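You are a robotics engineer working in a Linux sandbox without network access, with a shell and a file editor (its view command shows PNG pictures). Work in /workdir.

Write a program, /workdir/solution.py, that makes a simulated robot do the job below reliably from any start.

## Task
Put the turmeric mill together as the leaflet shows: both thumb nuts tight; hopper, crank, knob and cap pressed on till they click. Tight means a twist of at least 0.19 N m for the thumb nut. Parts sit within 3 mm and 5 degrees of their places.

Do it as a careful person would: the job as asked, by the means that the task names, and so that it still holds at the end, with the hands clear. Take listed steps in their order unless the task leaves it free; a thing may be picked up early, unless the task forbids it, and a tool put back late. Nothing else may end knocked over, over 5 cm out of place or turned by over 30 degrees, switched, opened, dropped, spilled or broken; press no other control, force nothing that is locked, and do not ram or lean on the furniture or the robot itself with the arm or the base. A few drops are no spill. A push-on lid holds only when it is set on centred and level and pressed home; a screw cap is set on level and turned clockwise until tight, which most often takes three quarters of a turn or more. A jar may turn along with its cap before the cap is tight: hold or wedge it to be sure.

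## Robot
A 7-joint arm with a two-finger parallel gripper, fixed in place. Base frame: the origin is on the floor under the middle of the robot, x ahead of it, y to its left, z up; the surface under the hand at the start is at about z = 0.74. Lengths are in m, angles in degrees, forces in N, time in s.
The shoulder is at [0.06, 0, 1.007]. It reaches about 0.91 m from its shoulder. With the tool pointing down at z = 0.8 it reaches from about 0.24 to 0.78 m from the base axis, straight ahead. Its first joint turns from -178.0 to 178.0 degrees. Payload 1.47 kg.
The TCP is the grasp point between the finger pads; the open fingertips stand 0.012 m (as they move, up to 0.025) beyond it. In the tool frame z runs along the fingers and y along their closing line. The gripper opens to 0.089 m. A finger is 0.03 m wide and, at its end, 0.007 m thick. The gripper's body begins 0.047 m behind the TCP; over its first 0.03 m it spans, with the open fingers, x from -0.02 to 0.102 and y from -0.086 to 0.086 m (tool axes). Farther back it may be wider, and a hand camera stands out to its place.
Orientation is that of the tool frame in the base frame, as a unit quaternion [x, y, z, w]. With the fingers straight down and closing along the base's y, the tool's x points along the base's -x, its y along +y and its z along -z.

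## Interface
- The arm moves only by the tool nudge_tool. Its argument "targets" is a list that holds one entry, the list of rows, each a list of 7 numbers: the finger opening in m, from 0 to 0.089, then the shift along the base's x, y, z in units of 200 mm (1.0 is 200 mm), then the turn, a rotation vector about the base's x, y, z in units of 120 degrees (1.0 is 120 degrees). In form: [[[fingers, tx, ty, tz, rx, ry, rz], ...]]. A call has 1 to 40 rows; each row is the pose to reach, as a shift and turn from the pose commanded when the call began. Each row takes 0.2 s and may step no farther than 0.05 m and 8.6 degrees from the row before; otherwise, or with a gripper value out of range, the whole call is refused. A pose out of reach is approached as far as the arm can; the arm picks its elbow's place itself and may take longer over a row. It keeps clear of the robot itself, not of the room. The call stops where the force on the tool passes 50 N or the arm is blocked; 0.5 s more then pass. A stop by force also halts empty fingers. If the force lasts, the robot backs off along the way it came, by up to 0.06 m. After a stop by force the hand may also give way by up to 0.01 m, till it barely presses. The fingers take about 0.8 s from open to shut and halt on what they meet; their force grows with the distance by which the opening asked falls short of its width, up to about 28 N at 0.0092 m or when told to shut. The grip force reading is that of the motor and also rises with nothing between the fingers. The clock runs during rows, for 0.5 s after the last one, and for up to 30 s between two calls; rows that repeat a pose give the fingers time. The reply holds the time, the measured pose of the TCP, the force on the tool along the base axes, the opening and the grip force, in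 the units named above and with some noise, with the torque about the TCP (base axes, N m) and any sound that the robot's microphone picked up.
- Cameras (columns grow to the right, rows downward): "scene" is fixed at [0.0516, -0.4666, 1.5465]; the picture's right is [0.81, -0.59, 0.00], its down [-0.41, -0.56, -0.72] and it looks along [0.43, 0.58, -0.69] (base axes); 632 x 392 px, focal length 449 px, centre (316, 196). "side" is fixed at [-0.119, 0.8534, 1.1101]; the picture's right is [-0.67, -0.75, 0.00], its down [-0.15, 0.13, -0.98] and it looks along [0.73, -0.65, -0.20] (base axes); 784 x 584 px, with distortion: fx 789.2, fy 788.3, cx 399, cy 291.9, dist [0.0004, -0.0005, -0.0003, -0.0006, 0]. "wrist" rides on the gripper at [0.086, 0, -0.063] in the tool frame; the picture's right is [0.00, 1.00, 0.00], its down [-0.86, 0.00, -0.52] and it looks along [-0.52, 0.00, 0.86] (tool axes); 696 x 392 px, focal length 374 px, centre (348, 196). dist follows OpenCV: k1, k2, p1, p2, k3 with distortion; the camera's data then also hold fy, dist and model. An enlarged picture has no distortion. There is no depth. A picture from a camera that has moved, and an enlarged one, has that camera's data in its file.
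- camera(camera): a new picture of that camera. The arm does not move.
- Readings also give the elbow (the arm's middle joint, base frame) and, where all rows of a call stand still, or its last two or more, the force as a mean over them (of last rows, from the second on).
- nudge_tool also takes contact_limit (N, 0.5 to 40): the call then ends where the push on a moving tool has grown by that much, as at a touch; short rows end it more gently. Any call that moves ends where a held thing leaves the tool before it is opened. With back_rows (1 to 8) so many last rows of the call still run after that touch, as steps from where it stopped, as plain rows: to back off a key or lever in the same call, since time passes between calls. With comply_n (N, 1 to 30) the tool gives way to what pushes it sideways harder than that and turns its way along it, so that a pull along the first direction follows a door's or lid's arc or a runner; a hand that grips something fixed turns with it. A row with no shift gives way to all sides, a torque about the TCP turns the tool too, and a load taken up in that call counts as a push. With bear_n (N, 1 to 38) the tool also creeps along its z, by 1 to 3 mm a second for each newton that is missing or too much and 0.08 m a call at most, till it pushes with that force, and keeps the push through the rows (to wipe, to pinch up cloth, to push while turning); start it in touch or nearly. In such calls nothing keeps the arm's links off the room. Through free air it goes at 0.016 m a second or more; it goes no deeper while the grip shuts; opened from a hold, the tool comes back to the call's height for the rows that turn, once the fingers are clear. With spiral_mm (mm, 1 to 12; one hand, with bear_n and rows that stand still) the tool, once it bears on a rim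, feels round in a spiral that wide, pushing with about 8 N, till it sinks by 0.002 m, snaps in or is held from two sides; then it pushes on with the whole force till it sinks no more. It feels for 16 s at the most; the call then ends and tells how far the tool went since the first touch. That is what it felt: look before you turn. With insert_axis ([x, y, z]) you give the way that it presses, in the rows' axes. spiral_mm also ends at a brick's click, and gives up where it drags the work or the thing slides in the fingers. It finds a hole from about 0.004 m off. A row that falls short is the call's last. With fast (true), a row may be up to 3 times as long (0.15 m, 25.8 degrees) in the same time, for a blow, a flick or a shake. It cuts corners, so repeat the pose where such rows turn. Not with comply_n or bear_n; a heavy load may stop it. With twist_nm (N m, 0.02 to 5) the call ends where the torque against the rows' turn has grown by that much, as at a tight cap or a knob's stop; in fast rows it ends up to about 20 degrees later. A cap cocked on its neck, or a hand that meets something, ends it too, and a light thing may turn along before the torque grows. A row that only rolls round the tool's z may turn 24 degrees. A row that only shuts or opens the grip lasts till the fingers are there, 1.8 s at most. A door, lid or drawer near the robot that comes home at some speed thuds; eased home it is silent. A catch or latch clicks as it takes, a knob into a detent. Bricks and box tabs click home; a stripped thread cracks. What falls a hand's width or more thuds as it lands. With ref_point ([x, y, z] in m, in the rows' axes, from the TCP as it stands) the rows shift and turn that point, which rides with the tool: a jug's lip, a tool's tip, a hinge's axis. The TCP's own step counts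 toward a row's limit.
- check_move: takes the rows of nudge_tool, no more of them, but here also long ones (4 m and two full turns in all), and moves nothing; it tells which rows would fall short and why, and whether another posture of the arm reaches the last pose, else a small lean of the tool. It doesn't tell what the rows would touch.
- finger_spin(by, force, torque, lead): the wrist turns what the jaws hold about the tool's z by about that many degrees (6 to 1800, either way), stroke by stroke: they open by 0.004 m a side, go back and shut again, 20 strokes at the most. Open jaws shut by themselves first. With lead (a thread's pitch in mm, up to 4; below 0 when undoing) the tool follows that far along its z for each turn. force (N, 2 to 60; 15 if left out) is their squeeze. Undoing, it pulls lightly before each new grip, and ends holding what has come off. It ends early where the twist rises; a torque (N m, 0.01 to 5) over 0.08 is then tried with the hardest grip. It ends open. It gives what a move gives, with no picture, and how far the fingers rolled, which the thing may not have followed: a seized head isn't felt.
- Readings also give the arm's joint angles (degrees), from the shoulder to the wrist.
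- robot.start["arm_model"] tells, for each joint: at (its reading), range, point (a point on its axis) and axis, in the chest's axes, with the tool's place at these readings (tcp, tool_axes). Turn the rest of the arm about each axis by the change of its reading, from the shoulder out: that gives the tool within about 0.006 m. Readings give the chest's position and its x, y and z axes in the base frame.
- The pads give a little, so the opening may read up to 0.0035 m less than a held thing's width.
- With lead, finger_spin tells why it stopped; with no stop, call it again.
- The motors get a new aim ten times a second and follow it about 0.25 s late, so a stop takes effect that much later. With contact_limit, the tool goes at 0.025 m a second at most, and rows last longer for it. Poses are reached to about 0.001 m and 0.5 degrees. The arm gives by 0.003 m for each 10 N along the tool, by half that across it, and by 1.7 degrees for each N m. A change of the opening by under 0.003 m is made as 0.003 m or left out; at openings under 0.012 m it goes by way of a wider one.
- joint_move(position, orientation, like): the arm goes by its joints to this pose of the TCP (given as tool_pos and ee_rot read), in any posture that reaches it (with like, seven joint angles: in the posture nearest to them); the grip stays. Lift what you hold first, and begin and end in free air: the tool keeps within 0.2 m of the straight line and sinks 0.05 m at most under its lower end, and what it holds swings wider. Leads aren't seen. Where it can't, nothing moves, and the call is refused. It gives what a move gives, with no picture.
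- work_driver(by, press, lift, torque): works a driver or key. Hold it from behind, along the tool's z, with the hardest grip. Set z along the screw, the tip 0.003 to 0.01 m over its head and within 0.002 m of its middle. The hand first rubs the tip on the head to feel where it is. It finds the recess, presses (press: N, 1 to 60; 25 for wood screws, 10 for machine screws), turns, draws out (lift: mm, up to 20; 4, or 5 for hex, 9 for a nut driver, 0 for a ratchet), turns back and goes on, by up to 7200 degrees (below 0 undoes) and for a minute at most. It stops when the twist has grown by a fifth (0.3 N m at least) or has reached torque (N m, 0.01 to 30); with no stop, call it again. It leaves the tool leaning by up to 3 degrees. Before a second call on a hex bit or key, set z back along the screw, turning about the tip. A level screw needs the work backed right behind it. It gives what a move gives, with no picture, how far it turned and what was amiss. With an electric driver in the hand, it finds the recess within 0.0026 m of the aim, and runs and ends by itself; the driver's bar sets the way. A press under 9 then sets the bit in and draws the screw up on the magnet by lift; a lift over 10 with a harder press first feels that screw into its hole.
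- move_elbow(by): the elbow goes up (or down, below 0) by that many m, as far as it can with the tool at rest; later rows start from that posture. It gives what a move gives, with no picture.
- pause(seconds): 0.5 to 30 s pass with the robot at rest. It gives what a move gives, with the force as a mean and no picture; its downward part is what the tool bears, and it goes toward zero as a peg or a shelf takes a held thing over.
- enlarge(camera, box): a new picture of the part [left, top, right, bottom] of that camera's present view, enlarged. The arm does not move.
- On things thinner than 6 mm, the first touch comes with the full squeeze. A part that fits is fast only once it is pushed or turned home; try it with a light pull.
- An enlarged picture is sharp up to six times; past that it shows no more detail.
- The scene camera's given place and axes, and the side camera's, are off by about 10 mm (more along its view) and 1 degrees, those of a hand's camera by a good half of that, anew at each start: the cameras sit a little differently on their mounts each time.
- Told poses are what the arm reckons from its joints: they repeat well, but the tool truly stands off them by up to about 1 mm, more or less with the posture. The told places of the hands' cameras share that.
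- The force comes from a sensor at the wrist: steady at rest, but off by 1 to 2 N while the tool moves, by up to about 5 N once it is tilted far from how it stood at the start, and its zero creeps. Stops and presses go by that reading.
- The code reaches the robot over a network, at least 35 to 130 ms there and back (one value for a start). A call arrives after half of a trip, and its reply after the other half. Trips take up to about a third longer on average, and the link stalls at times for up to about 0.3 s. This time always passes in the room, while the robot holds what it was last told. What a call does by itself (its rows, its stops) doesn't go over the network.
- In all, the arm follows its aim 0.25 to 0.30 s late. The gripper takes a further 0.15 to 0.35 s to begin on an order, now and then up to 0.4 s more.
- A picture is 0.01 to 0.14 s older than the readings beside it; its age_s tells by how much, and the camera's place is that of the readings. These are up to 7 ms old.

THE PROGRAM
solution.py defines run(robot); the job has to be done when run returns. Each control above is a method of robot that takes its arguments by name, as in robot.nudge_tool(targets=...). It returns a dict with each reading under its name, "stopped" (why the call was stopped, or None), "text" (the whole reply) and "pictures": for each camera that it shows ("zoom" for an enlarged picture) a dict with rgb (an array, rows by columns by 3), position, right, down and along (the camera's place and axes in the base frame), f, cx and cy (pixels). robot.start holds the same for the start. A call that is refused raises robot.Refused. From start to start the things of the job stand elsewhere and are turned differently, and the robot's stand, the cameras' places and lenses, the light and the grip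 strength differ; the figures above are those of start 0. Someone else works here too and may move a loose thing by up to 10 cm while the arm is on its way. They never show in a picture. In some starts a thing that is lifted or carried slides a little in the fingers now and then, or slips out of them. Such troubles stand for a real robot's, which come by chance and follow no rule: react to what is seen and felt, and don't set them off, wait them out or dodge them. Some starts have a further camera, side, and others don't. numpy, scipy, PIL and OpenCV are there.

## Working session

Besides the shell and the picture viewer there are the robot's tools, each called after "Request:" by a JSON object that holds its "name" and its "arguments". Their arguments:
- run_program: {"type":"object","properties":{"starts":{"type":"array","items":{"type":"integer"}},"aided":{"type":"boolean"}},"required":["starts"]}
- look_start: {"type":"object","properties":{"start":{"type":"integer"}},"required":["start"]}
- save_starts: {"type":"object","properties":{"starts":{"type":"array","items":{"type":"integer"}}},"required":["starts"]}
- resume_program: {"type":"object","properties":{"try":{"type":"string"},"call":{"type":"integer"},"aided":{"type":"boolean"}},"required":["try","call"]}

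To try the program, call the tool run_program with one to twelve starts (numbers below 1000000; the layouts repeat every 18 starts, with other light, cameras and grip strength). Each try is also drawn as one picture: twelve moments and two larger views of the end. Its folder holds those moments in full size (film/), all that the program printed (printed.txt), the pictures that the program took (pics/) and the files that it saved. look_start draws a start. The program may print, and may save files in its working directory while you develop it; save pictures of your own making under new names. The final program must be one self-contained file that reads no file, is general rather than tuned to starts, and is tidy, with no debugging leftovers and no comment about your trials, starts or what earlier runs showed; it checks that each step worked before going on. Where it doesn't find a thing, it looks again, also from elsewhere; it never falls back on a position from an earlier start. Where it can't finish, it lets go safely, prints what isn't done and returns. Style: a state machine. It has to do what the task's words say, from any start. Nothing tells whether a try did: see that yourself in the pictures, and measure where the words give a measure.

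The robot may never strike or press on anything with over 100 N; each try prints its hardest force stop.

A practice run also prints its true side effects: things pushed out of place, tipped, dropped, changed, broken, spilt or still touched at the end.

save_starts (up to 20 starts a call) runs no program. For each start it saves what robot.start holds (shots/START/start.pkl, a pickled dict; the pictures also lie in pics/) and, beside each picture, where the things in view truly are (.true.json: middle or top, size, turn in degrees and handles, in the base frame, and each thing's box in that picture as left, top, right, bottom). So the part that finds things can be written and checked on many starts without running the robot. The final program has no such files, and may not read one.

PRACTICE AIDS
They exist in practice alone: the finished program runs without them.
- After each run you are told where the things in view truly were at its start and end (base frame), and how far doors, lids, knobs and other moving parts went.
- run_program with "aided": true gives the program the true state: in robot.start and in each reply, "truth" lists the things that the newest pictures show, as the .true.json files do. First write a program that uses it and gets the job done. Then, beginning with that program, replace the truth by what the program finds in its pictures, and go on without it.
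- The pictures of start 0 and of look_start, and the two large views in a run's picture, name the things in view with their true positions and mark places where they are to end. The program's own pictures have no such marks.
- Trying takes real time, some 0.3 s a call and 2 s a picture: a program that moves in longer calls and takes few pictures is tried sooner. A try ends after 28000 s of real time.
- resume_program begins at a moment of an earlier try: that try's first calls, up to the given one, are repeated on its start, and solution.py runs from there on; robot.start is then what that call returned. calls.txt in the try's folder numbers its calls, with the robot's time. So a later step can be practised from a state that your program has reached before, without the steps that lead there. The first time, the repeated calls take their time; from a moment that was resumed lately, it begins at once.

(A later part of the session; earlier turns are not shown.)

```bash
cd /workdir && wc -l dev/p*.py && cat dev/p0_head.py dev/p2_parts.py
```

```text
   107 dev/p0_head.py
   176 dev/p1_shapes.py
   221 dev/p2_parts.py
   320 dev/p3_vision.py
   187 dev/p4_arm.py
   285 dev/p5_plan.py
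   406 dev/p6_bench.py
   101 dev/p7_hand.py
   525 dev/p8_job.py
  2328 total
"""Puts the turmeric mill together as its leaflet shows.

The hand camera does the seeing: drawn shapes are fitted to the edges in its pictures.
A state machine takes the parts in the leaflet's order: find, pick, fit, check.
"""
import contextlib
import copy
import itertools
import math
from collections import Counter
from dataclasses import dataclass
from functools import cached_property, lru_cache

import cv2
import numpy as np
from scipy.optimize import least_squares
from scipy.spatial import cKDTree
from scipy.spatial.distance import cdist
from scipy.spatial.transform import Rotation

MM = 0.001
TABLE_Z = 0.74
UP = np.array([0.0, 0.0, 1.0])


# ---------------------------------------------------------------- geometry

def unit(v):
    return v / (np.linalg.norm(v, axis=-1, keepdims=True) + 1e-12)


def wrap(angle, period=360.0):
    return (angle + period / 2) % period - period / 2


def turn(vector):
    """The rotation matrix of a rotation vector in degrees."""
    return Rotation.from_rotvec(np.asarray(vector, float), degrees=True).as_matrix()


def turn_vector(matrix):
    return Rotation.from_matrix(matrix).as_rotvec(degrees=True)


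def heading(v):
    return math.degrees(math.atan2(v[1], v[0]))


def level(angle):
    """The level unit vector with this heading."""
    return np.array([math.cos(math.radians(angle)), math.sin(math.radians(angle)), 0.0])


def angle_between(a, b):
    return math.degrees(math.atan2(np.linalg.norm(np.cross(a, b)), np.dot(a, b)))


class Pose:
    """A place p and an attitude R."""

    def __init__(self, p=(0, 0, 0), R=None):
        self.p = np.array(p, float)
        self.R = np.eye(3) if R is None else np.array(R, float)

    def __matmul__(self, other):
        return Pose(self.p + self.R @ other.p, self.R @ other.R)

    def inverse(self):
        return Pose(-self.R.T @ self.p, self.R.T)

    def outer(self, points):
        return np.asarray(points) @ self.R.T + self.p

    def inner(self, points):
        return (np.asarray(points) - self.p) @ self.R

    def shifted(self, by):
        return Pose(self.p + by, self.R)

    def turned(self, vector, about=None):
        about = self.p if about is None else about
        R = turn(vector)
        return Pose(about + R @ (self.p - about), R @ self.R)

    def towards(self, other, share):
        step = turn_vector(other.R @ self.R.T)
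        return Pose(self.p + share * (other.p - self.p), turn(share * step) @ self.R)

    def gap(self, other):
        """Distance and angle to another pose."""
        return np.linalg.norm(other.p - self.p), np.linalg.norm(turn_vector(other.R @ self.R.T))

    def near(self, other, distance, angle):
        return np.all(np.array(self.gap(other)) < (distance, angle))

    @property
    def axis(self):
        return self.R[:, 2]

    @property
    def yaw(self):
        return heading(self.R[:, 0])


def upright(p, yaw=0.0):
    return Pose(p, turn([0, 0, yaw]))


# ---------------------------------------------------------------- the mill and its parts
# The mill's axes, as the leaflet's reader sees it: x to the right, y to the back, z up from the table.

POST_X = 50
PIN_X = 66


def mill_shape():
    pieces = [box(-68.6, 68.6, -47.4, 47.4, 0.8, 9.8), box(-31, 31, 31.4, 36, 9.8, 21.8),
              Turned([(53.9, 27), (80, 27), (80, 24.5), (87.1, 24.5), (88, 23.6)]),
              hexagon(37, 62, 87.2, cut=True), hexagon(39, 87.9, 88, cut=True),
              bore(5.35, 66.3, 66.4), bore(7.35, 66.3, 66.4)]
    for side in (-1, 1):
        pieces += [Turned([(9.8, 8), (133.6, 8), (133.6, 3), (157, 3), (158, 2)], (side * POST_X, 0)),
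                   box(side * 28.8 - 2.1, side * 28.8 + 2.1, -39.5, 31.4, 9.8, 17.3),
                   box(side * 34.5 - 8.5, side * 34.5 + 8.5, -6.8, 6.8, 57, 72.9)]
        pieces += [Turned([(9.8, 4.1), (10.6, 4.1)], (side * 59.2, y)) for y in (-37.1, 37.1)]
    return Shape(*pieces)


def leaflet_shape():
    shape = Shape(box(-211, 211, 0, 2, 0, 297), box(-202, 202, -0.01, 0, 7.5, 93), *LEAFLET_PLAN.pieces)
    shape.hull = MM * np.array([(x, 0, z) for x in np.linspace(-211, 211, 43) for z in np.linspace(0, 297, 31)])
    return shape


def tube(profile, radius):
    return Shape(Turned(profile), bore(radius, profile[0][0], profile[-1][0]))


@dataclass(frozen=True)
class Hold:
    """Where the jaws take a part (mm): about this point, reaching dip below it, turned by a multiple of step.

    Jaws that come askew by some degrees turn the part to their own line as they shut.
    """
    point: tuple
    width: float
    dip: float
    spin: float = 0
    step: float = 15
    askew: float = 0


@dataclass(frozen=True)
class Kind:
    """A kind of part. The first hold is the one for fitting it; period is the turn after which it looks the same.

    tilts are the angles of its axis from the vertical at which it can rest, the one that it comes in first.
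    """
    name: str
    colour: str
    shape: Shape
    holds: tuple = ()
    period: float = 0
    tilts: tuple = (0, 90, 180)

    def stance(self, tilt, spin):
        return resting(self.shape, turn([0, tilt, 0]) @ turn([0, 0, spin]), np.zeros(3))


def resting(shape, R, spot):
    """The pose of a shape with this attitude whose middle is over a spot of the table."""
    middle = R @ shape.middle
    return Pose(spot - [middle[0], middle[1], 0 if R[2, 2] > 0.9999 else (shape.hull @ R[2]).min()], R)


MILL = Kind("mill", "green", mill_shape())
LEAFLET_PLAN = Shape(box(98, 179.5, -0.01, 0, 24.5, 79.4))
LEAFLET_STANCE = Pose([0, 0, 2 * MM], turn([-30, 0, 0]))
LEAFLET = Kind("leaflet", "green", leaflet_shape())
HOLDER = Kind("spindle holder", "wood", Shape(box(-34, 34, -34, 34, 0, 4), box(-21.5, 21.5, -21.5, 21.5, 4, 29.3),
                                              bore(6, 4, 29.3)), period=90, tilts=(0,))
RING_BURR = Kind("ring burr", "dark", Shape(hexagon(36, 0, 34), bore(13.4, 0, 34)),
                 (Hold((0, 0, 29), 36, 7, 90, 60), Hold((0, 0, 24), 41, 7, 0, 60)), period=60, tilts=(0, 90))
SCOOP = Kind("scoop", "wood", Shape(Block(-26.1, -21.2, -30, 30, 0, 33.6, 2), Block(21.2, 26.1, -30, 30, 0, 33.6, 2),
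                                    Block(-26.1, 26.1, -30, -26, 0, 33.6, 2), Block(-26.1, 26.1, 26, 30, 0, 33.6, 2),
                                    Block(-26.1, 26.1, -30, 30, 0, 2.3, 1.1), box(-21.2, 21.2, -26, 26, 2, 2.4),
                                    Block(-7.1, 7.1, -72.2, -28, 12.8, 26.9, 3.5)),
             (Hold((0, -54, 20), 14, 8, 90, 180), Hold((0, 0, 24), 52, 10, 90, 180), Hold((0, 0, 31), 60, 2.5, 0, 180)),
             period=360)
SPINDLE = Kind("spindle", "steel", Shape(Turned([(0, 4), (1, 5), (119.5, 5), (119.5, 3.5), (128, 3.5), (129, 2.5)])),
               tuple(Hold((0, 0, z), 10, 14) for z in (100, 65, 25)), tilts=(0, 90))
SPACER = Kind("spacer", "brass", tube([(0.3, 8), (11.7, 8)], 5.35), (Hold((0, 0, 6), 16, 4),), tilts=(0, 90))
CONE_BURR = Kind("cone burr", "dark", tube([(0, 12.2), (16, 8), (27, 8)], 5.35), (Hold((0, 0, 22), 16, 5),),
                 tilts=(0, 100, 180))
AUGER = Kind("auger", "orange", Shape(Turned([(0, 7.9), (20, 7.9)]), Turned([(3, 10.5), (16.5, 10.5)]), bore(5.8, 0, 20)),
             (Hold((0, 0, 10), 21, 7),), tilts=(0, 90))
HOPPER = Kind("hopper", "brass", Shape(Turned([(0, 28), (16.5, 28), (35, 37), (43.7, 37)]),
                                       Turned([(0, 24.9), (16.5, 24.9), (33, 34.1), (43.7, 34.1)], cut=True)),
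              (Hold((0, 0, 39), 74, 5),), tilts=(0, 74.5, 180))
BRIDGE = Kind("bridge", "green", Shape(box(-61.9, 61.9, -12.9, 12.9, 0.2, 9.7), bore(8.25, 0.2, 9.7),
                                       bore(3.35, 0.2, 9.7, (-POST_X, 0)), bore(3.35, 0.2, 9.7, (POST_X, 0))),
              tuple(Hold((0, 0, 5), 25.8, 3.5, 0, 180, askew) for askew in (0, -35, 35)), period=180, tilts=(0,))
BUSH = Kind("bush", "brass", tube([(0, 7.7), (8.9, 7.7), (8.9, 11.5), (17.6, 11.5)], 5.3), (Hold((0, 0, 13.5), 23, 3),),
            tilts=(0, 69, 90, 180))
THUMB_NUT = Kind("thumb nut", "dark", tube([(0, 7.5), (5.5, 7.5), (5.5, 13), (13.65, 12.25)], 3.4),
                 (Hold((0, 0, 9.5), 25.6, 4),), tilts=(0, 45, 90, 180))
FINENESS_RING = Kind("fineness ring", "steel", tube([(0.1, 17.5), (10.8, 17.25)], 5.55),
                     (Hold((0, 0, 5.5), 35.2, 3.5),), tilts=(0, 90))
CRANK = Kind("crank", "dark", Shape(Turned([(0.4, 11), (11.2, 11)]), box(9, 73.7, -7, 7, 0.6, 7.9), bore(5.25, 0.4, 11.2),
                                    Turned([(7.9, 4), (23.1, 4), (24.1, 3)], (PIN_X, 0))),
             (Hold((0, 0, 6), 22, 4, 0, 180), Hold((PIN_X, 0, 16), 8, 7)), period=360, tilts=(0,))
CAP = Kind("cap", "red", Shape(Turned([(0.3, 9), (12.2, 9), (15, 7.2)], smooth=True), bore(3.9, 0.3, 9)),
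           (Hold((0, 0, 7), 18, 4),))
KNOB = Kind("knob", "wood", Shape(Turned([(0, 9), (15, 9), (20.8, 13), (29.8, 13), (34.7, 10.5), (38, 5.5)], smooth=True),
                                  bore(4.7, 0, 15)),
            (Hold((0, 0, 26), 26, 9),), tilts=(90, 79, 0))


@dataclass(frozen=True)
class Press:
    """Where the fingertips press a part home (mm): this high over its foot, and this far to the front of its axis."""
    top: float
    opening: float = 0
    front: float = 0
    lean: float = 0


@dataclass(frozen=True)
class Peg:
    """The end of a part that others are slipped over, and how far it may stand from its place (mm)."""
    owner: Kind
    shape: Shape
    play: float


SPINDLE_END = Peg(SPINDLE, Shape(Turned([(-15, 5), (-9.5, 5), (-9.5, 3.5), (-1, 3.5), (0, 2.5)])), 7.5)
CRANK_PIN = Peg(CRANK, Shape(Turned([(-16.2, 4), (-1, 4), (0, 3)])), 2.5)


@dataclass(frozen=True, eq=False)
class Job:
    """One part of the leaflet. Heights are those of the part's foot over the table, in mm.

    The part meets the mill at entry and is let go at release. yaws are the hand's, in the mill's axes.
    """
    kind: Kind
    seat: tuple
    entry: float
    release: float
    peg: Peg = None
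    yaws: tuple = (0, 180)
    leans: tuple = (0, 10, 20)
    press: Press = None


JOBS = [
    Job(RING_BURR, (0, 0, 62), 88, 67, yaws=(30, 150, 210, 330)),
    Job(SCOOP, (0, 0.8, 10), 10, 10, yaws=(270,), leans=(15, 25)),
    Job(SPINDLE, (0, 0, 56), 96, 56, yaws=(0, 180, 270), leans=(0, 10, 20, 30, 40)),
    Job(SPACER, (0, 0, 68), 185, 120, SPINDLE_END),
    Job(CONE_BURR, (0, 0, 80), 185, 105, SPINDLE_END),
    Job(AUGER, (0, 0, 107), 185, 119, SPINDLE_END),
    Job(HOPPER, (0, 0, 80), 185, 88, press=Press(44.5, front=37, lean=25)),
    Job(BRIDGE, (0, 0, 134), 185, 134, SPINDLE_END),
    Job(BUSH, (0, 0, 135), 185, 135, SPINDLE_END),
    Job(THUMB_NUT, (-POST_X, 0, 144), 158, 149, leans=(0,)),
    Job(THUMB_NUT, (POST_X, 0, 144), 158, 149, leans=(0,)),
    Job(FINENESS_RING, (0, 0, 153), 185, 153, SPINDLE_END),
    Job(CRANK, (0, 0, 164), 185, 165, SPINDLE_END, yaws=(180, 0), press=Press(12, opening=12)),
    Job(CAP, (0, 0, 176.5), 185, 177, SPINDLE_END, press=Press(15)),
    Job(KNOB, (PIN_X, 0, 172), 188, 173, CRANK_PIN, yaws=(0, 180, 270), press=Press(38)),
]


def quarter_turns(kind, tilt):
    """How often a part has to be turned and put down till it stands upright. The spindle is turned in the hand."""
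    return 0 if kind is SPINDLE else round(tilt / 90)


@dataclass(eq=False)
class Thing:
    """Something on the table or on the mill, and how surely it was seen.

    A thing is studied once it was seen from near by and from two sides. A leaning one rests on something else.
    """
    kind: Kind
    pose: Pose
    score: float = 1.0
    loose: bool = True
    studied: bool = False
    leaning: bool = False

    @property
    def shape(self):
        return self.kind.shape

    @property
    def points(self):
        return self.pose.outer(self.shape.hull)

    @property
    def middle(self):
        return self.pose.outer(self.shape.middle)

    @property
    def tilt(self):
        return angle_between(self.pose.axis, UP)

    @property
    def turns(self):
        """Whether a turn about the vertical shows."""
        return bool(self.kind.period) or abs(self.pose.axis[2]) < 0.9

    @property
    def trust(self):
        return self.score + 0.25 * self.studied

    @property
    def quarter_turns(self):
        return quarter_turns(self.kind, self.tilt)

    def like(self, other):
        """Of the poses in which it would look the same, the one that is turned most like another."""
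        spin = turn_vector(self.pose.R.T @ other.R)[2]
        return self.pose @ upright(np.zeros(3), spin - wrap(spin, self.kind.period or 1))

    def at(self, pose):
        return Thing(self.kind, pose, self.score)
```

```bash
cd /workdir && cat dev/p5_plan.py dev/p6_bench.py
```

```text
# ---------------------------------------------------------------- planning moves and grips

ALL_LEANS = range(-40, 60, 5)


def hand_boxes(opening):
    """The hand as boxes in the tool's frame, for its half with positive y: low corner, high corner."""
    tip, gap = tip_length(opening) / MM, opening / 2 / MM
    return MM * np.array([[-15, gap, tip - 8, 15, gap + 7, tip],
                          [-15, gap, tip - 38, 15, gap + 13, tip - 8],
                          [-15, 14, -50, 15, gap + 42, tip - 38],
                          [-20, -50, -77, 20, 50, tip - 72],
                          [-38, -55, -150, 38, 55, -72],
                          [-56, -30, -130, 0, 30, -78],
                          [20, -16, -120, 102, 16, -47]])


def finger_shape(opening):
    x0, y0, _, x1, y1, _ = hand_boxes(opening)[1] / MM
    tip = tip_length(opening) / MM
    return Shape(box(x0, x1, y0 - 0.5, y1, -50, tip), box(x0, x1, -y1, 0.5 - y0, -50, tip))


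def lowest(boxes, tool):
    """The height of each box's lowest corner."""
    middle, half = (boxes[:, :3] + boxes[:, 3:]) / 2, (boxes[:, 3:] - boxes[:, :3]) / 2
    up = tool.R[2]
    return tool.p[2] + middle @ [up[0], -abs(up[1]), up[2]] - half @ np.abs(up)


def box_gap(boxes, Q):
    """The least distance between boxes and points, up to 0.05 m; negative for a point inside."""
    outside = np.maximum(boxes[:, None, :3] - Q, Q - boxes[:, None, 3:])
    return (np.linalg.norm(np.maximum(outside, 0), axis=2) + np.minimum(outside.max(2), 0)).min(initial=0.05)


def room(boxes, tool, points):
    """The least distance between the hand and the points."""
    Q = tool.inner(points)
    Q = Q[(np.abs(Q) < [0.16, 0.14, 0.2]).all(1)]
    Q[:, 1] = np.abs(Q[:, 1])
    return box_gap(boxes, Q)


def clearance(tool, boxes, points, load):
    """How near the hand and its load (a shape and its pose in the hand, or None) come to the points or the table."""
    gap = min(room(boxes, tool, points), lowest(boxes, tool).min() - TABLE_Z)
    if load:
        shape, pose = load[0], tool @ load[1]
        gap = min(gap, box_gap(np.r_[shape.low, shape.high][None], pose.inner(points)),
                  pose.outer(shape.hull)[:, 2].min() - TABLE_Z)
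    return gap


class Setback(Exception):
    """A step that did not go as planned."""


def grip_pose(point, width, dip, R, offset):
    """The tool's pose with the point between the pads and the fingertips' lowest corner dip below it."""
    slope = R[2, 0]
    aside = np.clip(15 * slope + offset, -10, 10) * MM
    depth = (dip + aside * slope - 15 * MM * abs(slope)) / -R[2, 2]
    return Pose(point + R @ [aside, 0, depth - tip_length(width)], R)


def closings(part, holds):
    """The holds on a part as it rests, each with the hand's yaws at which the jaws close about level on it."""
    if abs(part.pose.axis[2]) > 0.9:
        return [(hold, part.pose.yaw + np.arange(hold.spin, hold.spin + 360, hold.step)) for hold in holds]
    along = heading(part.pose.axis)
    spin = heading(part.pose.R.T @ level(along + 90)) - 90
    across = [(hold, (along, along + 180)) for hold in holds if abs(wrap(spin - hold.spin, hold.step)) < 16]
    ends = Hold(tuple(part.shape.middle / MM), np.ptp(part.points @ level(along)) / MM, 6)
    by_ends = ends.width < 70 and part.kind.period < 180 and abs(part.pose.axis[2]) < 0.3
    return across + [(ends, (along - 90, along + 90))] * int(by_ends)


def squared(pose, point, jaws):
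    """The pose into which jaws that shut along this line turn a part which tilts toward one of them."""
    slant = 90 - angle_between(pose.axis, jaws)
    return pose.turned(slant * unit(np.cross(jaws, pose.axis)), point) if abs(slant) < 45 else pose


@dataclass
class Grip:
    """One way to take a part, in its frame: the tool as it comes down, the tool once the jaws are shut, and the point."""
    approach: Pose
    tool: Pose
    point: np.ndarray
    width: float
    opening: float
    lean: float
    cost: float

    def on(self, part):
        """The tool's pose at a part that rests."""
        return part.pose @ self.approach

    def leans_for(self, tilt, short=0):
        """The hand's leans at which the part's axis has this tilt (None: the one it had when it was taken).

        They may lie beyond the hand's range by short.
        """
        axis = tool_attitude(0, self.lean) @ self.tool.R[2]
        if tilt is None:
            return [self.lean]
        now = math.degrees(math.atan2(axis[0], axis[2]))
        leans = {round(self.lean + wrap(side * tilt - now), 1) for side in (-1, 1)}
        return [lean for lean in leans if -50 - short < lean < 60 + short and abs(axis[1]) < 0.3]


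class Planner:
    """Finds postures, grips and ways that keep the arm clear of given points."""

    LINK_RADIUS = 0.055

    def __init__(self, arm):
        self.arm, self.kinematics = arm, arm.kinematics
        self.failed = []

    def link_room(self, joints, points):
        links = self.kinematics.links(joints)
        gap = cdist(links, points[::3]).min(initial=1.0)
        return min(gap, links[:, 2].min() - TABLE_Z) - self.LINK_RADIUS

    def posture(self, tool, boxes, points, margin):
        """Joint angles for a pose in which all stays clear, or None."""
        if lowest(boxes[2:], tool).min() < TABLE_Z + 6 * MM or room(boxes, tool, points) < margin:
            return None
        joints = self.kinematics.solve(tool)
        return joints if joints is not None and self.link_room(joints, points) > 0.01 else None

    def ascent(self, tool, height):
        """Poses from this one up to a height, drawn in toward the shoulder as far as reach asks; or None."""
        inward = unit((self.kinematics.shoulder - tool.p) * [1, 1, 0])
        poses, drawn = [tool], 0.0
        for rise in np.linspace(0, height - tool.p[2], 1 + max(0, math.ceil((height - tool.p[2]) / 0.03)))[1:]:
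            while self.kinematics.solve(tool.shifted(rise * UP + drawn * inward)) is None:
                drawn += 0.01
                if drawn > rise / 2:
                    return None
            poses.append(tool.shifted(rise * UP + drawn * inward))
        return poses

    def strain(self, tool, opening, points, rise):
        """How awkward it is to come down to a pose from rise above it; None where the arm cannot."""
        boxes = hand_boxes(opening)
        joints = self.posture(tool, boxes, points, 2 * MM)
        if joints is None or self.kinematics.solve(tool.shifted(rise * UP)) is None:
            return None
        gap = min(room(boxes, tool.shifted(height * UP), points) for height in np.arange(0, rise, 0.015))
        if gap < 2 * MM:
            return None
        return abs(joints[6]) / 150 + (max(joints[3] - 140, 0) + max(20 - joints[5], 0)) / 20 + 12 * MM / min(gap, 0.03)

    def grips(self, part, holds, leans, points, offsets=(0,)):
        """The ways in which the hand can take a part, the easiest first. An offset (mm) takes it by the pads' edge."""
        found = []
        for hold, yaws in closings(part, holds):
            point, width, askew = np.array(hold.point) * MM, hold.width * MM, math.radians(abs(hold.askew))
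            if askew and cdist([part.middle], points).min() < part.shape.size / 2 + 5 * MM:
                continue
            span = width / math.cos(askew) + 0.03 * math.tan(askew)
            dip = min(hold.dip * MM, part.pose.outer(point)[2] - part.points[:, 2].min() - 1.5 * MM)
            for yaw, lean, offset in itertools.product(yaws, leans, offsets):
                spot = part.pose.outer(point)
                tool = grip_pose(spot, width, dip, tool_attitude(yaw, lean), offset)
                if room(hand_boxes(width)[3:], tool, part.points) < 3 * MM:
                    continue
                approach, held = tool.turned(hold.askew * UP, spot), squared(part.pose, spot, tool.R[:, 1])
                cost = abs(lean) / 10 + held.gap(part.pose)[1] / 5 + 3 * (hold is not holds[0])
                cost += 5 * sum(approach.near(bad, 0.008, 25) for bad in self.failed)
                for spare, narrow in ((16 * MM, 0), (8 * MM, 1)):
                    grip = Grip(part.pose.inverse() @ approach, held.inverse() @ tool, point, width,
                                min(span + spare, WIDE_OPEN), lean, cost + narrow)
                    strain = self.strain(approach, grip.opening, points, hover_height(part, tool))
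                    if strain is not None:
                        grip.cost += strain
                        found.append(grip)
                        if strain < 2.5:
                            break
        return sorted(found, key=lambda grip: grip.cost)

    def swing_room(self, start, end, boxes, points, load):
        count = 2 + int(np.abs((end - start) * [1, 1, 1, 1, 0.5, 0.5, 0.25]).max() / 1.5)
        least = 1.0
        for joints in np.linspace(start, end, count):
            tool = self.kinematics.forward(np.radians(joints))[0]
            least = min(least, clearance(tool, boxes, points, load), self.link_room(joints, points))
        return least

    def travel(self, goal, boxes, points, load=None):
        """Takes the tool to a pose: up as far as needed, across by the joints, and down."""
        arm = self.arm
        ways = []
        for height in min(arm.aim.p[2], goal.p[2]) + np.arange(0, 0.34, 0.03):
            up, down = self.ascent(arm.aim, height), self.ascent(goal, height)
            if up and down:
                start, end = self.kinematics.solve(up[-1]) if up[1:] else arm.joints, self.kinematics.solve(down[-1])
                if end is not None:
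                    gaps = [clearance(pose, boxes, points, load) for leg in (up, down) for pose in leg
                            if np.linalg.norm((pose.p - leg[0].p)[:2]) > 0]
                    gap = min([self.swing_room(start, end, boxes, points, load), *gaps])
                    ways.append((gap, len(ways), up, down, end))
                    if ways[-1][0] > 0.03:
                        break
        if not ways or max(ways)[0] < 0.008:
            raise Setback("no clear way for the arm")
        _, _, up, down, end = max(ways)
        stopped = (up[1:] and arm.send(up[1:])) or arm.swing(down[-1], end) or arm.send([*down[::-1], goal])
        if stopped:
            raise Setback(f"the arm was stopped on its way ({stopped})")

    @staticmethod
    def routes(start, goal, points):
        """Corners of ways between two places: up, across by way of a bend, up or down, and across again.

        Those come first that stay low and over bare table, where a fall does the least harm.
        """
        routes = []
        for z in start[2] + np.array([0, 0.03, 0.07, 0.12]):
            around = [goal + reach * level(angle) for reach in (0.11, 0.15) for angle in range(0, 360, 30)]
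            for stage in around if goal[2] > z + 0.03 else [goal]:
                for aside in (0, 0.06, -0.06, 0.14, -0.14, 0.24, -0.24):
                    bend = (start + stage) / 2 + aside * level(heading(stage - start) + 90)
                    routes.append([start, *([x, y, z] for x, y, _ in (start, bend, stage)), stage, goal])
        routes = np.array(routes)
        legs = np.diff(routes, axis=1)
        marks = routes[:, :-1, None] + legs[:, :, None] * np.linspace(0.05, 0.95, 8)[:, None]
        crowded = ramp(cKDTree(points[::3, :2]).query(marks[..., :2])[0], 0.06, 0.02)
        harm = ((marks[..., 2] - TABLE_Z) * (1 + 3 * crowded)).mean(2) * np.linalg.norm(legs, axis=2)
        return routes[np.argsort(harm.sum(1))]

    def rows_along(self, corners, start, goal):
        """Poses along a route. The hand turns on the way across, in the sense that its last joint allows."""
        yaws = [tilt_and_yaw(pose.R)[1] for pose in (start, goal)]
        middles = [heading(pose.p - self.kinematics.shoulder) - 180 for pose in (start, goal)]
        first, last = (middle + wrap(yaw - middle) for yaw, middle in zip(yaws, middles))
        tilt = turn_vector(turn([0, 0, first - last]) @ goal.R @ start.R.T)
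        lengths = np.linalg.norm(np.diff(corners, axis=0), axis=1)
        shares = [0, 0, (lengths[1] + MM) / (lengths[1] + lengths[2] + 2 * MM), 1, 1, 1]
        rows = []
        for k, length in enumerate(lengths):
            angle = (shares[k + 1] - shares[k]) * (abs(last - first) + np.linalg.norm(tilt))
            count = math.ceil(max(length / 0.025, angle / 8))
            for gone in [*np.linspace(0, 1, count + 1)[1:], 1] if count else []:
                share = shares[k] + gone * (shares[k + 1] - shares[k])
                rows.append(Pose(corners[k] + gone * (corners[k + 1] - corners[k]),
                                 turn([0, 0, share * (last - first)]) @ turn(share * tilt) @ start.R))
        return rows

    def passable(self, rows, boxes, points, load):
        """Whether the arm can follow the rows with everything clear. It may start and end in a narrow place."""
        ends = [(pose.p, clearance(pose, boxes, points, load) - MM) for pose in (self.arm.aim, rows[-1])]
        for pose in rows:
            margin = min(0.012, *(gap + max(np.linalg.norm(pose.p - p) - 0.07, 0) / 4 for p, gap in ends))
            if clearance(pose, boxes, points, load) < margin:
                return False
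        before = self.arm.joints
        for pose in rows:
            joints = self.kinematics.solve(pose)
            if joints is None or abs(joints[6] - before[6]) > 90 or self.link_room(joints, points) < 0.01:
                return False
            before = joints
        return True

    def convey(self, goal, boxes, points, load):
        """Takes the tool and its load to a pose by the safest route that is open, else high over everything."""
        arm = self.arm
        for corners in self.routes(arm.aim.p, goal.p, points)[:400]:
            rows = self.rows_along(corners, arm.aim, goal)
            if self.passable(rows, boxes, points, load):
                stopped = arm.send(rows)
                if stopped:
                    raise Setback(f"the arm was stopped on its way ({stopped})")
                break
        if not arm.aim.near(goal, MM, 1):
            self.travel(goal, boxes, points, load)


def hover_height(part, tool):
    """How far above its grip the hand stops to look at a part."""
    return part.points[:, 2].max() + 0.03 - lowest(hand_boxes(0.04), tool).min()


# ---------------------------------------------------------------- what is where

# Points of the table that the hand looks at, each with the hand's yaw and lean.
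OVERVIEWS = [(0.5, 0.38, -160, 20), (0.76, 0.36, -160, 40), (0.78, 0.03, -180, 40),
             (0.76, -0.28, -200, 40), (0.5, -0.26, -200, 20), (0.5, 0.06, -180, 20)]
OTHER_OVERVIEWS = [(0.42, -0.38, -110, 15), (0.7, -0.42, -110, 25), (0.72, -0.05, -110, 20), (0.44, -0.05, -90, 15),
                   (0.44, 0.18, -270, 15), (0.74, 0.18, -250, 20), (0.66, 0.48, -240, 25), (0.4, 0.48, -240, 15)]


def on_bench(point):
    return 0.2 < point[0] < 1.0 and abs(point[1]) < 0.68


def overlap(a, b):
< truncated lines 302-444 >
...   yaws = range(0, (kind.period if tilt % 180 == 0 else 360) or 1, 10)
            for spin in spins if tilt % 180 else (0,):
                for score, pose in finder.search(kind.shape, kind.colour, kind.stance(tilt, spin), yaws, within):
                    yield Thing(kind, pose, score)

    def tilts(self, kind):
        """The tilts with which a kind may rest on the bare table."""
        return kind.tilts if kind in self.fallen else () if kind is SPINDLE else kind.tilts[:1]

    def doubtful(self, claim):
        """Whether a claim lies among clutter, or where a like one has proved wrong."""
        like = [thing.points for thing in self.mistaken if thing.kind is claim.kind and abs(thing.tilt - claim.tilt) < 20]
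        return cdist([claim.middle[:2]], np.vstack([self.clutter, *like])[:, :2]).min(initial=1.0) < 0.015

    def confirm(self, thing, finders):
        """Judges a known thing anew. It takes a near view to rule it out."""
        finders = [finder for finder in finders
                   if Outline(finder.view, thing.shape, thing.pose, self.screens([finder.view], thing)).share > 0.75]
        if finders:
            score, pose = max((finder.judge(thing.shape, thing.kind.colour, thing.pose, thing.turns) for finder in finders),
                              key=lambda verdict: verdict[0])
            if score > self.LEAST_SCORE or any(finder.view.pixel_size(thing.middle) < 0.7 * MM for finder in finders):
                thing.score, thing.pose = score, pose
            else:
                thing.score = min(thing.score, 0.4)

    def agreeing(self, claims, known):
        """The claims that go together best: no two meet, and only the surest may be more than are wanted."""
        worth = {claim: (claim.trust + 0.1 * (claim in known)) ** 3 for claim in claims
                 if claim.score > self.LEAST_SCORE and (claim.leaning or not overlap(claim, self.mill))}

        @lru_cache(maxsize=None)
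        def meet(a, b):
            return (a.kind is b.kind or not (a.leaning or b.leaning)) and overlap(a, b)

        def taken(chosen, first, surplus_score):
            for claim in sorted(worth, key=lambda thing: (thing.kind is not first, -worth[thing])):
                surplus = sum(thing.kind is claim.kind for thing in chosen) >= self.wanted[claim.kind]
                if (claim.score > surplus_score or not surplus) and not any(meet(claim, thing) for thing in chosen):
                    chosen.append(claim)
            return chosen

        choices = [taken([], first, math.inf) for first in (None, *+self.wanted)]
        return taken(max(choices, key=lambda chosen: sum(map(worth.get, chosen))), None, self.SURE_SCORE)

    def take_stock(self, views, picky=True):
        """Brings the loose things up to date."""
        finders = [self.finder(view) for view in views]
        known = [thing for thing in self.things if thing.loose and not self.in_holder(thing)]
        spindles = [thing for thing in self.things if self.in_holder(thing)]
        for thing in known:
            self.confirm(thing, finders)
        claims = [claim for finder in finders for kind in +self.wanted
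                  for claim in self.claims(finder, kind, self.tilts(kind))
                  if claim.score > self.SURE_SCORE or not (picky and self.doubtful(claim))]
        self.things = [thing for thing in self.things if not thing.loose]
        for thing in self.agreeing(known + claims, known):
            self.things.append(thing)
            self.clutter = self.clutter[cdist(self.clutter[:, :2], thing.points[::8, :2]).min(1) > 0.025]
        if self.wanted[SPINDLE]:
            for holder in self.loose(HOLDER):
                self.look_into(holder, views, spindles)

    def look_into(self, holder, views, known):
        """Notes the spindle if it stands in the holder."""
        pose, screens = upright(holder.pose.p + 4 * MM * UP), self.screens(views)
        spindle = next((thing for thing in known if thing.pose.gap(pose)[0] < 4 * MM), Thing(SPINDLE, pose, 0))
        scores = [fit([view], SPINDLE.shape, pose, (2, 2, 0, 1, 1, 0), screens=screens)[1] for view in views
                  if Outline(view, SPINDLE.shape, pose, screens).share > 0.65]
        spindle.score = max(scores, default=spindle.score)
        if spindle.score > 0.35:
            self.things.append(spindle)

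    def in_holder(self, thing):
        return thing.kind is SPINDLE and thing.loose and thing.tilt < 20 and thing.pose.p[2] > self.table_z + 2 * MM

    def find_clutter(self, views):
        """Marks the room that is taken up by things which are no part of the job."""
        steps = np.arange(0.25, 1.0, 0.012), np.arange(-0.75, 0.75, 0.012), self.table_z + np.arange(0.01, 0.13, 0.02)
        grid = np.stack(np.meshgrid(*steps, indexing="ij"), -1)
        seen, filled = np.zeros(grid.shape[:3], bool), np.ones(grid.shape[:3], bool)
        for finder in map(self.finder, views):
            odd = np.uint8((finder.strength > 0.25) | (np.abs(finder.contrast) > 0.3))
            odd = widened(cv2.morphologyEx(odd, cv2.MORPH_OPEN, np.ones((3, 3))), 6)
            pixels = finder.view.project(grid)
            shown = finder.view.shows(pixels) & (finder.view.sample(finder.free, pixels) > 0.5)
            seen |= shown
            filled &= ~shown | (finder.view.sample(odd, pixels) > 0)
        filled[:, :, 0] &= seen[:, :, 0]
        points = grid[np.logical_and.accumulate(filled, 2)]
        self.clutter = points[cdist(points[:, :2], self.points()[::8, :2]).min(1) > 0.06]

    def searches(self, point):
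        """Yields ever more views: those at hand, of the table about a point from three sides, and of all of it."""
        if point is not None:
            yield []
            self.arm.set_opening(WIDE_OPEN)
            point = np.array([point[0], point[1], self.table_z])
            outward = heading(point - self.arm.kinematics.shoulder) - 180
            for side in (0, 80, -80):
                if self.stand_off(point, 0.36, [(outward + side, lean) for lean in (20, 35, 45)]):
                    yield [self.arm.look()]
        yield self.overview(OVERVIEWS)
        yield self.overview(OTHER_OVERVIEWS)

    def view_of(self, part, side):
        """An enlarged picture of a part on the mill, from the near side, the far side or the front."""
        yaws = sorted((self.mill.pose.yaw + yaw for yaw in (0, 180)),
                      key=lambda yaw: abs(wrap(yaw - tilt_and_yaw(self.arm.aim.R)[1])))
        leans = (15,) if part.kind in (SPACER, CONE_BURR) else (-15, 0) if part.pose.p[2] > self.table_z + 0.13 else (0,)
        attitudes = list(itertools.product((yaws, yaws[::-1], [self.mill.pose.yaw - 90, *yaws])[side], leans))
        if not any(self.stand_off(part.middle, distance, attitudes) for distance in (0.2, 0.26, 0.33)):
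            raise Setback(f"the {part.kind.name} cannot be looked at")
        return self.arm.look(part.middle, 1.2 * part.shape.size + 0.03)

    def locate(self, part, views, rises):
        """Fits a part on the mill, at its seat's height or, with several views, at any. Returns its pose and support."""
        slack = (3, 3, 3 * (len(views) > 1), 0.5, 0.5, 2 * part.turns)
        fits = [fit(views, part.shape, part.pose.shifted(rise * MM * UP), slack, screens=self.screens(views, part),
                    pivot=np.zeros(3)) for rise in rises]
        return max(fits, key=lambda result: result[1] - min(20 * result[0].gap(part.pose)[0], 0.15))

    def measure(self, part, highest):
        """Where a part sits on the mill, up to so many mm over its seat; None if it is not to be made out.

        One view will do if it shows the part in its seat. Otherwise more are taken, which tell its height too.
        """
        views = [self.view_of(part, 0)]
        pose, support = self.locate(part, views, [0])
        if support > 0.45 and pose.gap(part.pose)[0] < 1.5 * MM:
            return pose
        for side in (1, 2):
            views.append(self.view_of(part, side))
            pose, support = self.locate(part, views, np.arange(0, highest + 4, 4))
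            if support > 0.45:
                return pose
        return None

    def sway(self, peg, top, load):
        """How far a peg's top stands from its place; nothing if it is not plain to see."""
        view = self.arm.look(top - 0.01 * UP, 0.06)
        screens = [*self.screens([view], self.fitted(peg.owner)), load]
        found = [(0.5, 0, np.zeros(3))]
        for x, y in itertools.product(np.arange(-peg.play, peg.play + 1, 2.5) * MM, repeat=2):
            pose, support = fit([view], peg.shape, Pose(top + [x, y, 0]), (2, 2, 0, 0, 0, 0), (2, 1.2, 0.7, 0.5), screens)
            if support > 0.5 and Outline(view, peg.shape, pose, screens).share > 0.55:
                found.append((support - 8 * np.linalg.norm(pose.p - top), len(found), pose.p - top))
        return max(found)[2]

    def follow_crank(self, part):
        """Finds where on its circle the crank, or the knob on it, stands. Tells whether it was seen."""
        view, axis = self.view_of(part, 0), self.mill.pose.p
        for angles in (range(-6, 7, 3), range(-45, 46, 3), range(-180, 180, 3)):
            screens = self.screens([view], part, self.fitted(CRANK))
            poses = [part.pose.turned(angle * UP, axis) for angle in angles]
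            fits = [fit([view], part.shape, pose, (2, 2, 0, 0, 0, 2 * part.turns), screens=screens) for pose in poses
                    if Outline(view, part.shape, pose, screens).share > 0.5]
            pose, support = max(fits, key=lambda result: result[1], default=(None, 0))
            if support > 0.52:
                part.pose = pose
                return True
            view = self.arm.look()
        return False

    def close_views(self, thing):
        """Enlarged pictures of a thing on the table, from two sides."""
        outward, views = heading(thing.middle - self.arm.kinematics.shoulder) - 180, []
        self.arm.set_opening(WIDE_OPEN)
        for side in (45, -45, 135, -135, 0):
            attitudes = [(outward + side, lean) for lean in (0, 15, 30, 45)]
            if len(views) < 2 and self.stand_off(thing.middle, 0.17 + 1.2 * thing.shape.size, attitudes):
                view = self.arm.look(thing.middle, 1.5 * thing.shape.size + 0.03)
                if Outline(view, thing.shape, thing.pose, self.screens([view], thing)).share > 0.5:
                    views.append(view)
        return views

    def likeliest(self, thing, views, tilts, spins=(0,), free=False):
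        """The best fit of a thing near its place, resting on the table or else free: its likeness and pose."""
        shape, screens, fits = thing.shape, self.screens(views, thing), []
        claims = [claim for finder in map(self.finder, views) for claim in self.claims(
            finder, thing.kind, tilts, spins, lambda spot: math.dist(spot, thing.middle) < 0.7 * shape.size + 0.01)]
        if thing.kind is SPINDLE:
            claims += [claim.at(claim.pose @ Pose(2 * shape.middle, turn([180, 0, 0]))) for claim in claims]
        for claim in (thing, *claims):
            slack = (5, 5, 4, 6, 6, 8) if free else (5, 5, 0.3, 0, 0, 8 * claim.turns)
            pose = fit(views, shape, claim.pose, slack, (6, 4, 3, 3, 2, 1.2, 0.7, 0.5), screens)[0]
            fits.append((likeness(views, shape, pose, screens) if views else 0.0, pose))
        return max(fits, key=lambda result: result[0])

    def settle(self, thing, views):
        """Settles how a fallen part rests: on the table, or leaning on something. Returns its likeness."""
        kind = thing.kind
        merit, thing.pose = self.likeliest(thing, views, kind.tilts)
        any_way = range(0, 181, 10 if kind is SPINDLE else 20), range(0, kind.period or 1, 90)
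        for enough, tilts, spins in ((0.6, kind.tilts, (0,)), (0.33, *any_way)):
            if merit < enough and len(views) > 1:
                free, pose = self.likeliest(thing, views, tilts, spins, free=True)
                if free > merit + 0.08:
                    merit, thing.pose = free, pose
        gap = thing.points[:, 2].min() - self.table_z
        thing.pose = thing.pose.shifted(max(-gap, 0) * UP)
        thing.leaning = bool(gap > 3 * MM or min(abs(thing.tilt - tilt) for tilt in kind.tilts) > 4)
        if not thing.leaning:
            tilt = min(kind.tilts, key=lambda tilt: abs(thing.tilt - tilt))
            R = turn((tilt - thing.tilt) * unit(np.cross(UP, thing.pose.axis))) @ thing.pose.R
            thing.pose = resting(thing.shape, R, np.array([*thing.middle[:2], self.table_z]))
        return merit

    def study(self, thing):
        """Looks closely at what may be a fallen part. Returns its likeness."""
        merit = self.settle(thing, self.close_views(thing))
        thing.score, thing.studied = max(merit, 0.45), True
        return merit

    def trace(self, kind, views):
        """Studies the faint signs of a missing part, which may lie on or against something. Tells if it is found."""
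        alike = [thing for thing in self.things if thing.loose and thing.kind.colour == kind.colour and thing.score > 0.5]
        signs = [claim for view in views for claim in self.claims(self.finder(view), kind, range(0, 181, 45))]
        for _ in range(3):
            signs = [sign for sign in signs if sign.score > 0.12 and not any(overlap(sign, thing) for thing in alike)]
            if signs:
                sign = max(signs, key=lambda claim: claim.score - 0.3 * self.doubtful(claim))
                alike.append(sign.at(sign.pose))
                if self.study(sign) > 0.3:
                    self.things.append(sign)
                    return True
        return False

    def examine(self, thing):
        """Fits a thing at rest in an enlarged picture. Returns the share of its edges that is seen."""
        view = self.arm.look(thing.middle, 1.3 * thing.shape.size + 0.02)
        tip = 2 * self.in_holder(thing)
        thing.pose, support = fit([view], thing.shape, thing.pose, (5, 5, 0.3, tip, tip, 5 * thing.turns),
                                  screens=self.screens([view], thing))
        return support

    def free_spots(self, part, points):
        """Places within easy reach where a part can be put down, the nearest first."""
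        lane = self.mill.pose.outer([[0, y, 0] for y in np.arange(-0.16, 0, 0.01)])[:, :2]
        spots = np.array([self.arm.kinematics.shoulder * [1, 1, 0] + self.table_z * UP + reach * level(angle)
                          for reach in np.arange(0.38, 0.62, 0.03) for angle in range(-45, 46, 3)])
        gaps = cdist(spots[:, :2], np.vstack([points[::2, :2], lane])).min(1) - part.shape.size / 2
        order = np.argsort(np.linalg.norm(spots - part.middle, axis=1) - 6 * np.minimum(gaps, 0.07))
        chosen = []
        for spot in spots[order][gaps[order] > 0.025]:
            if all(np.linalg.norm(spot - other) > 0.06 for other in chosen):
                chosen.append(spot)
        return chosen[:4]
```

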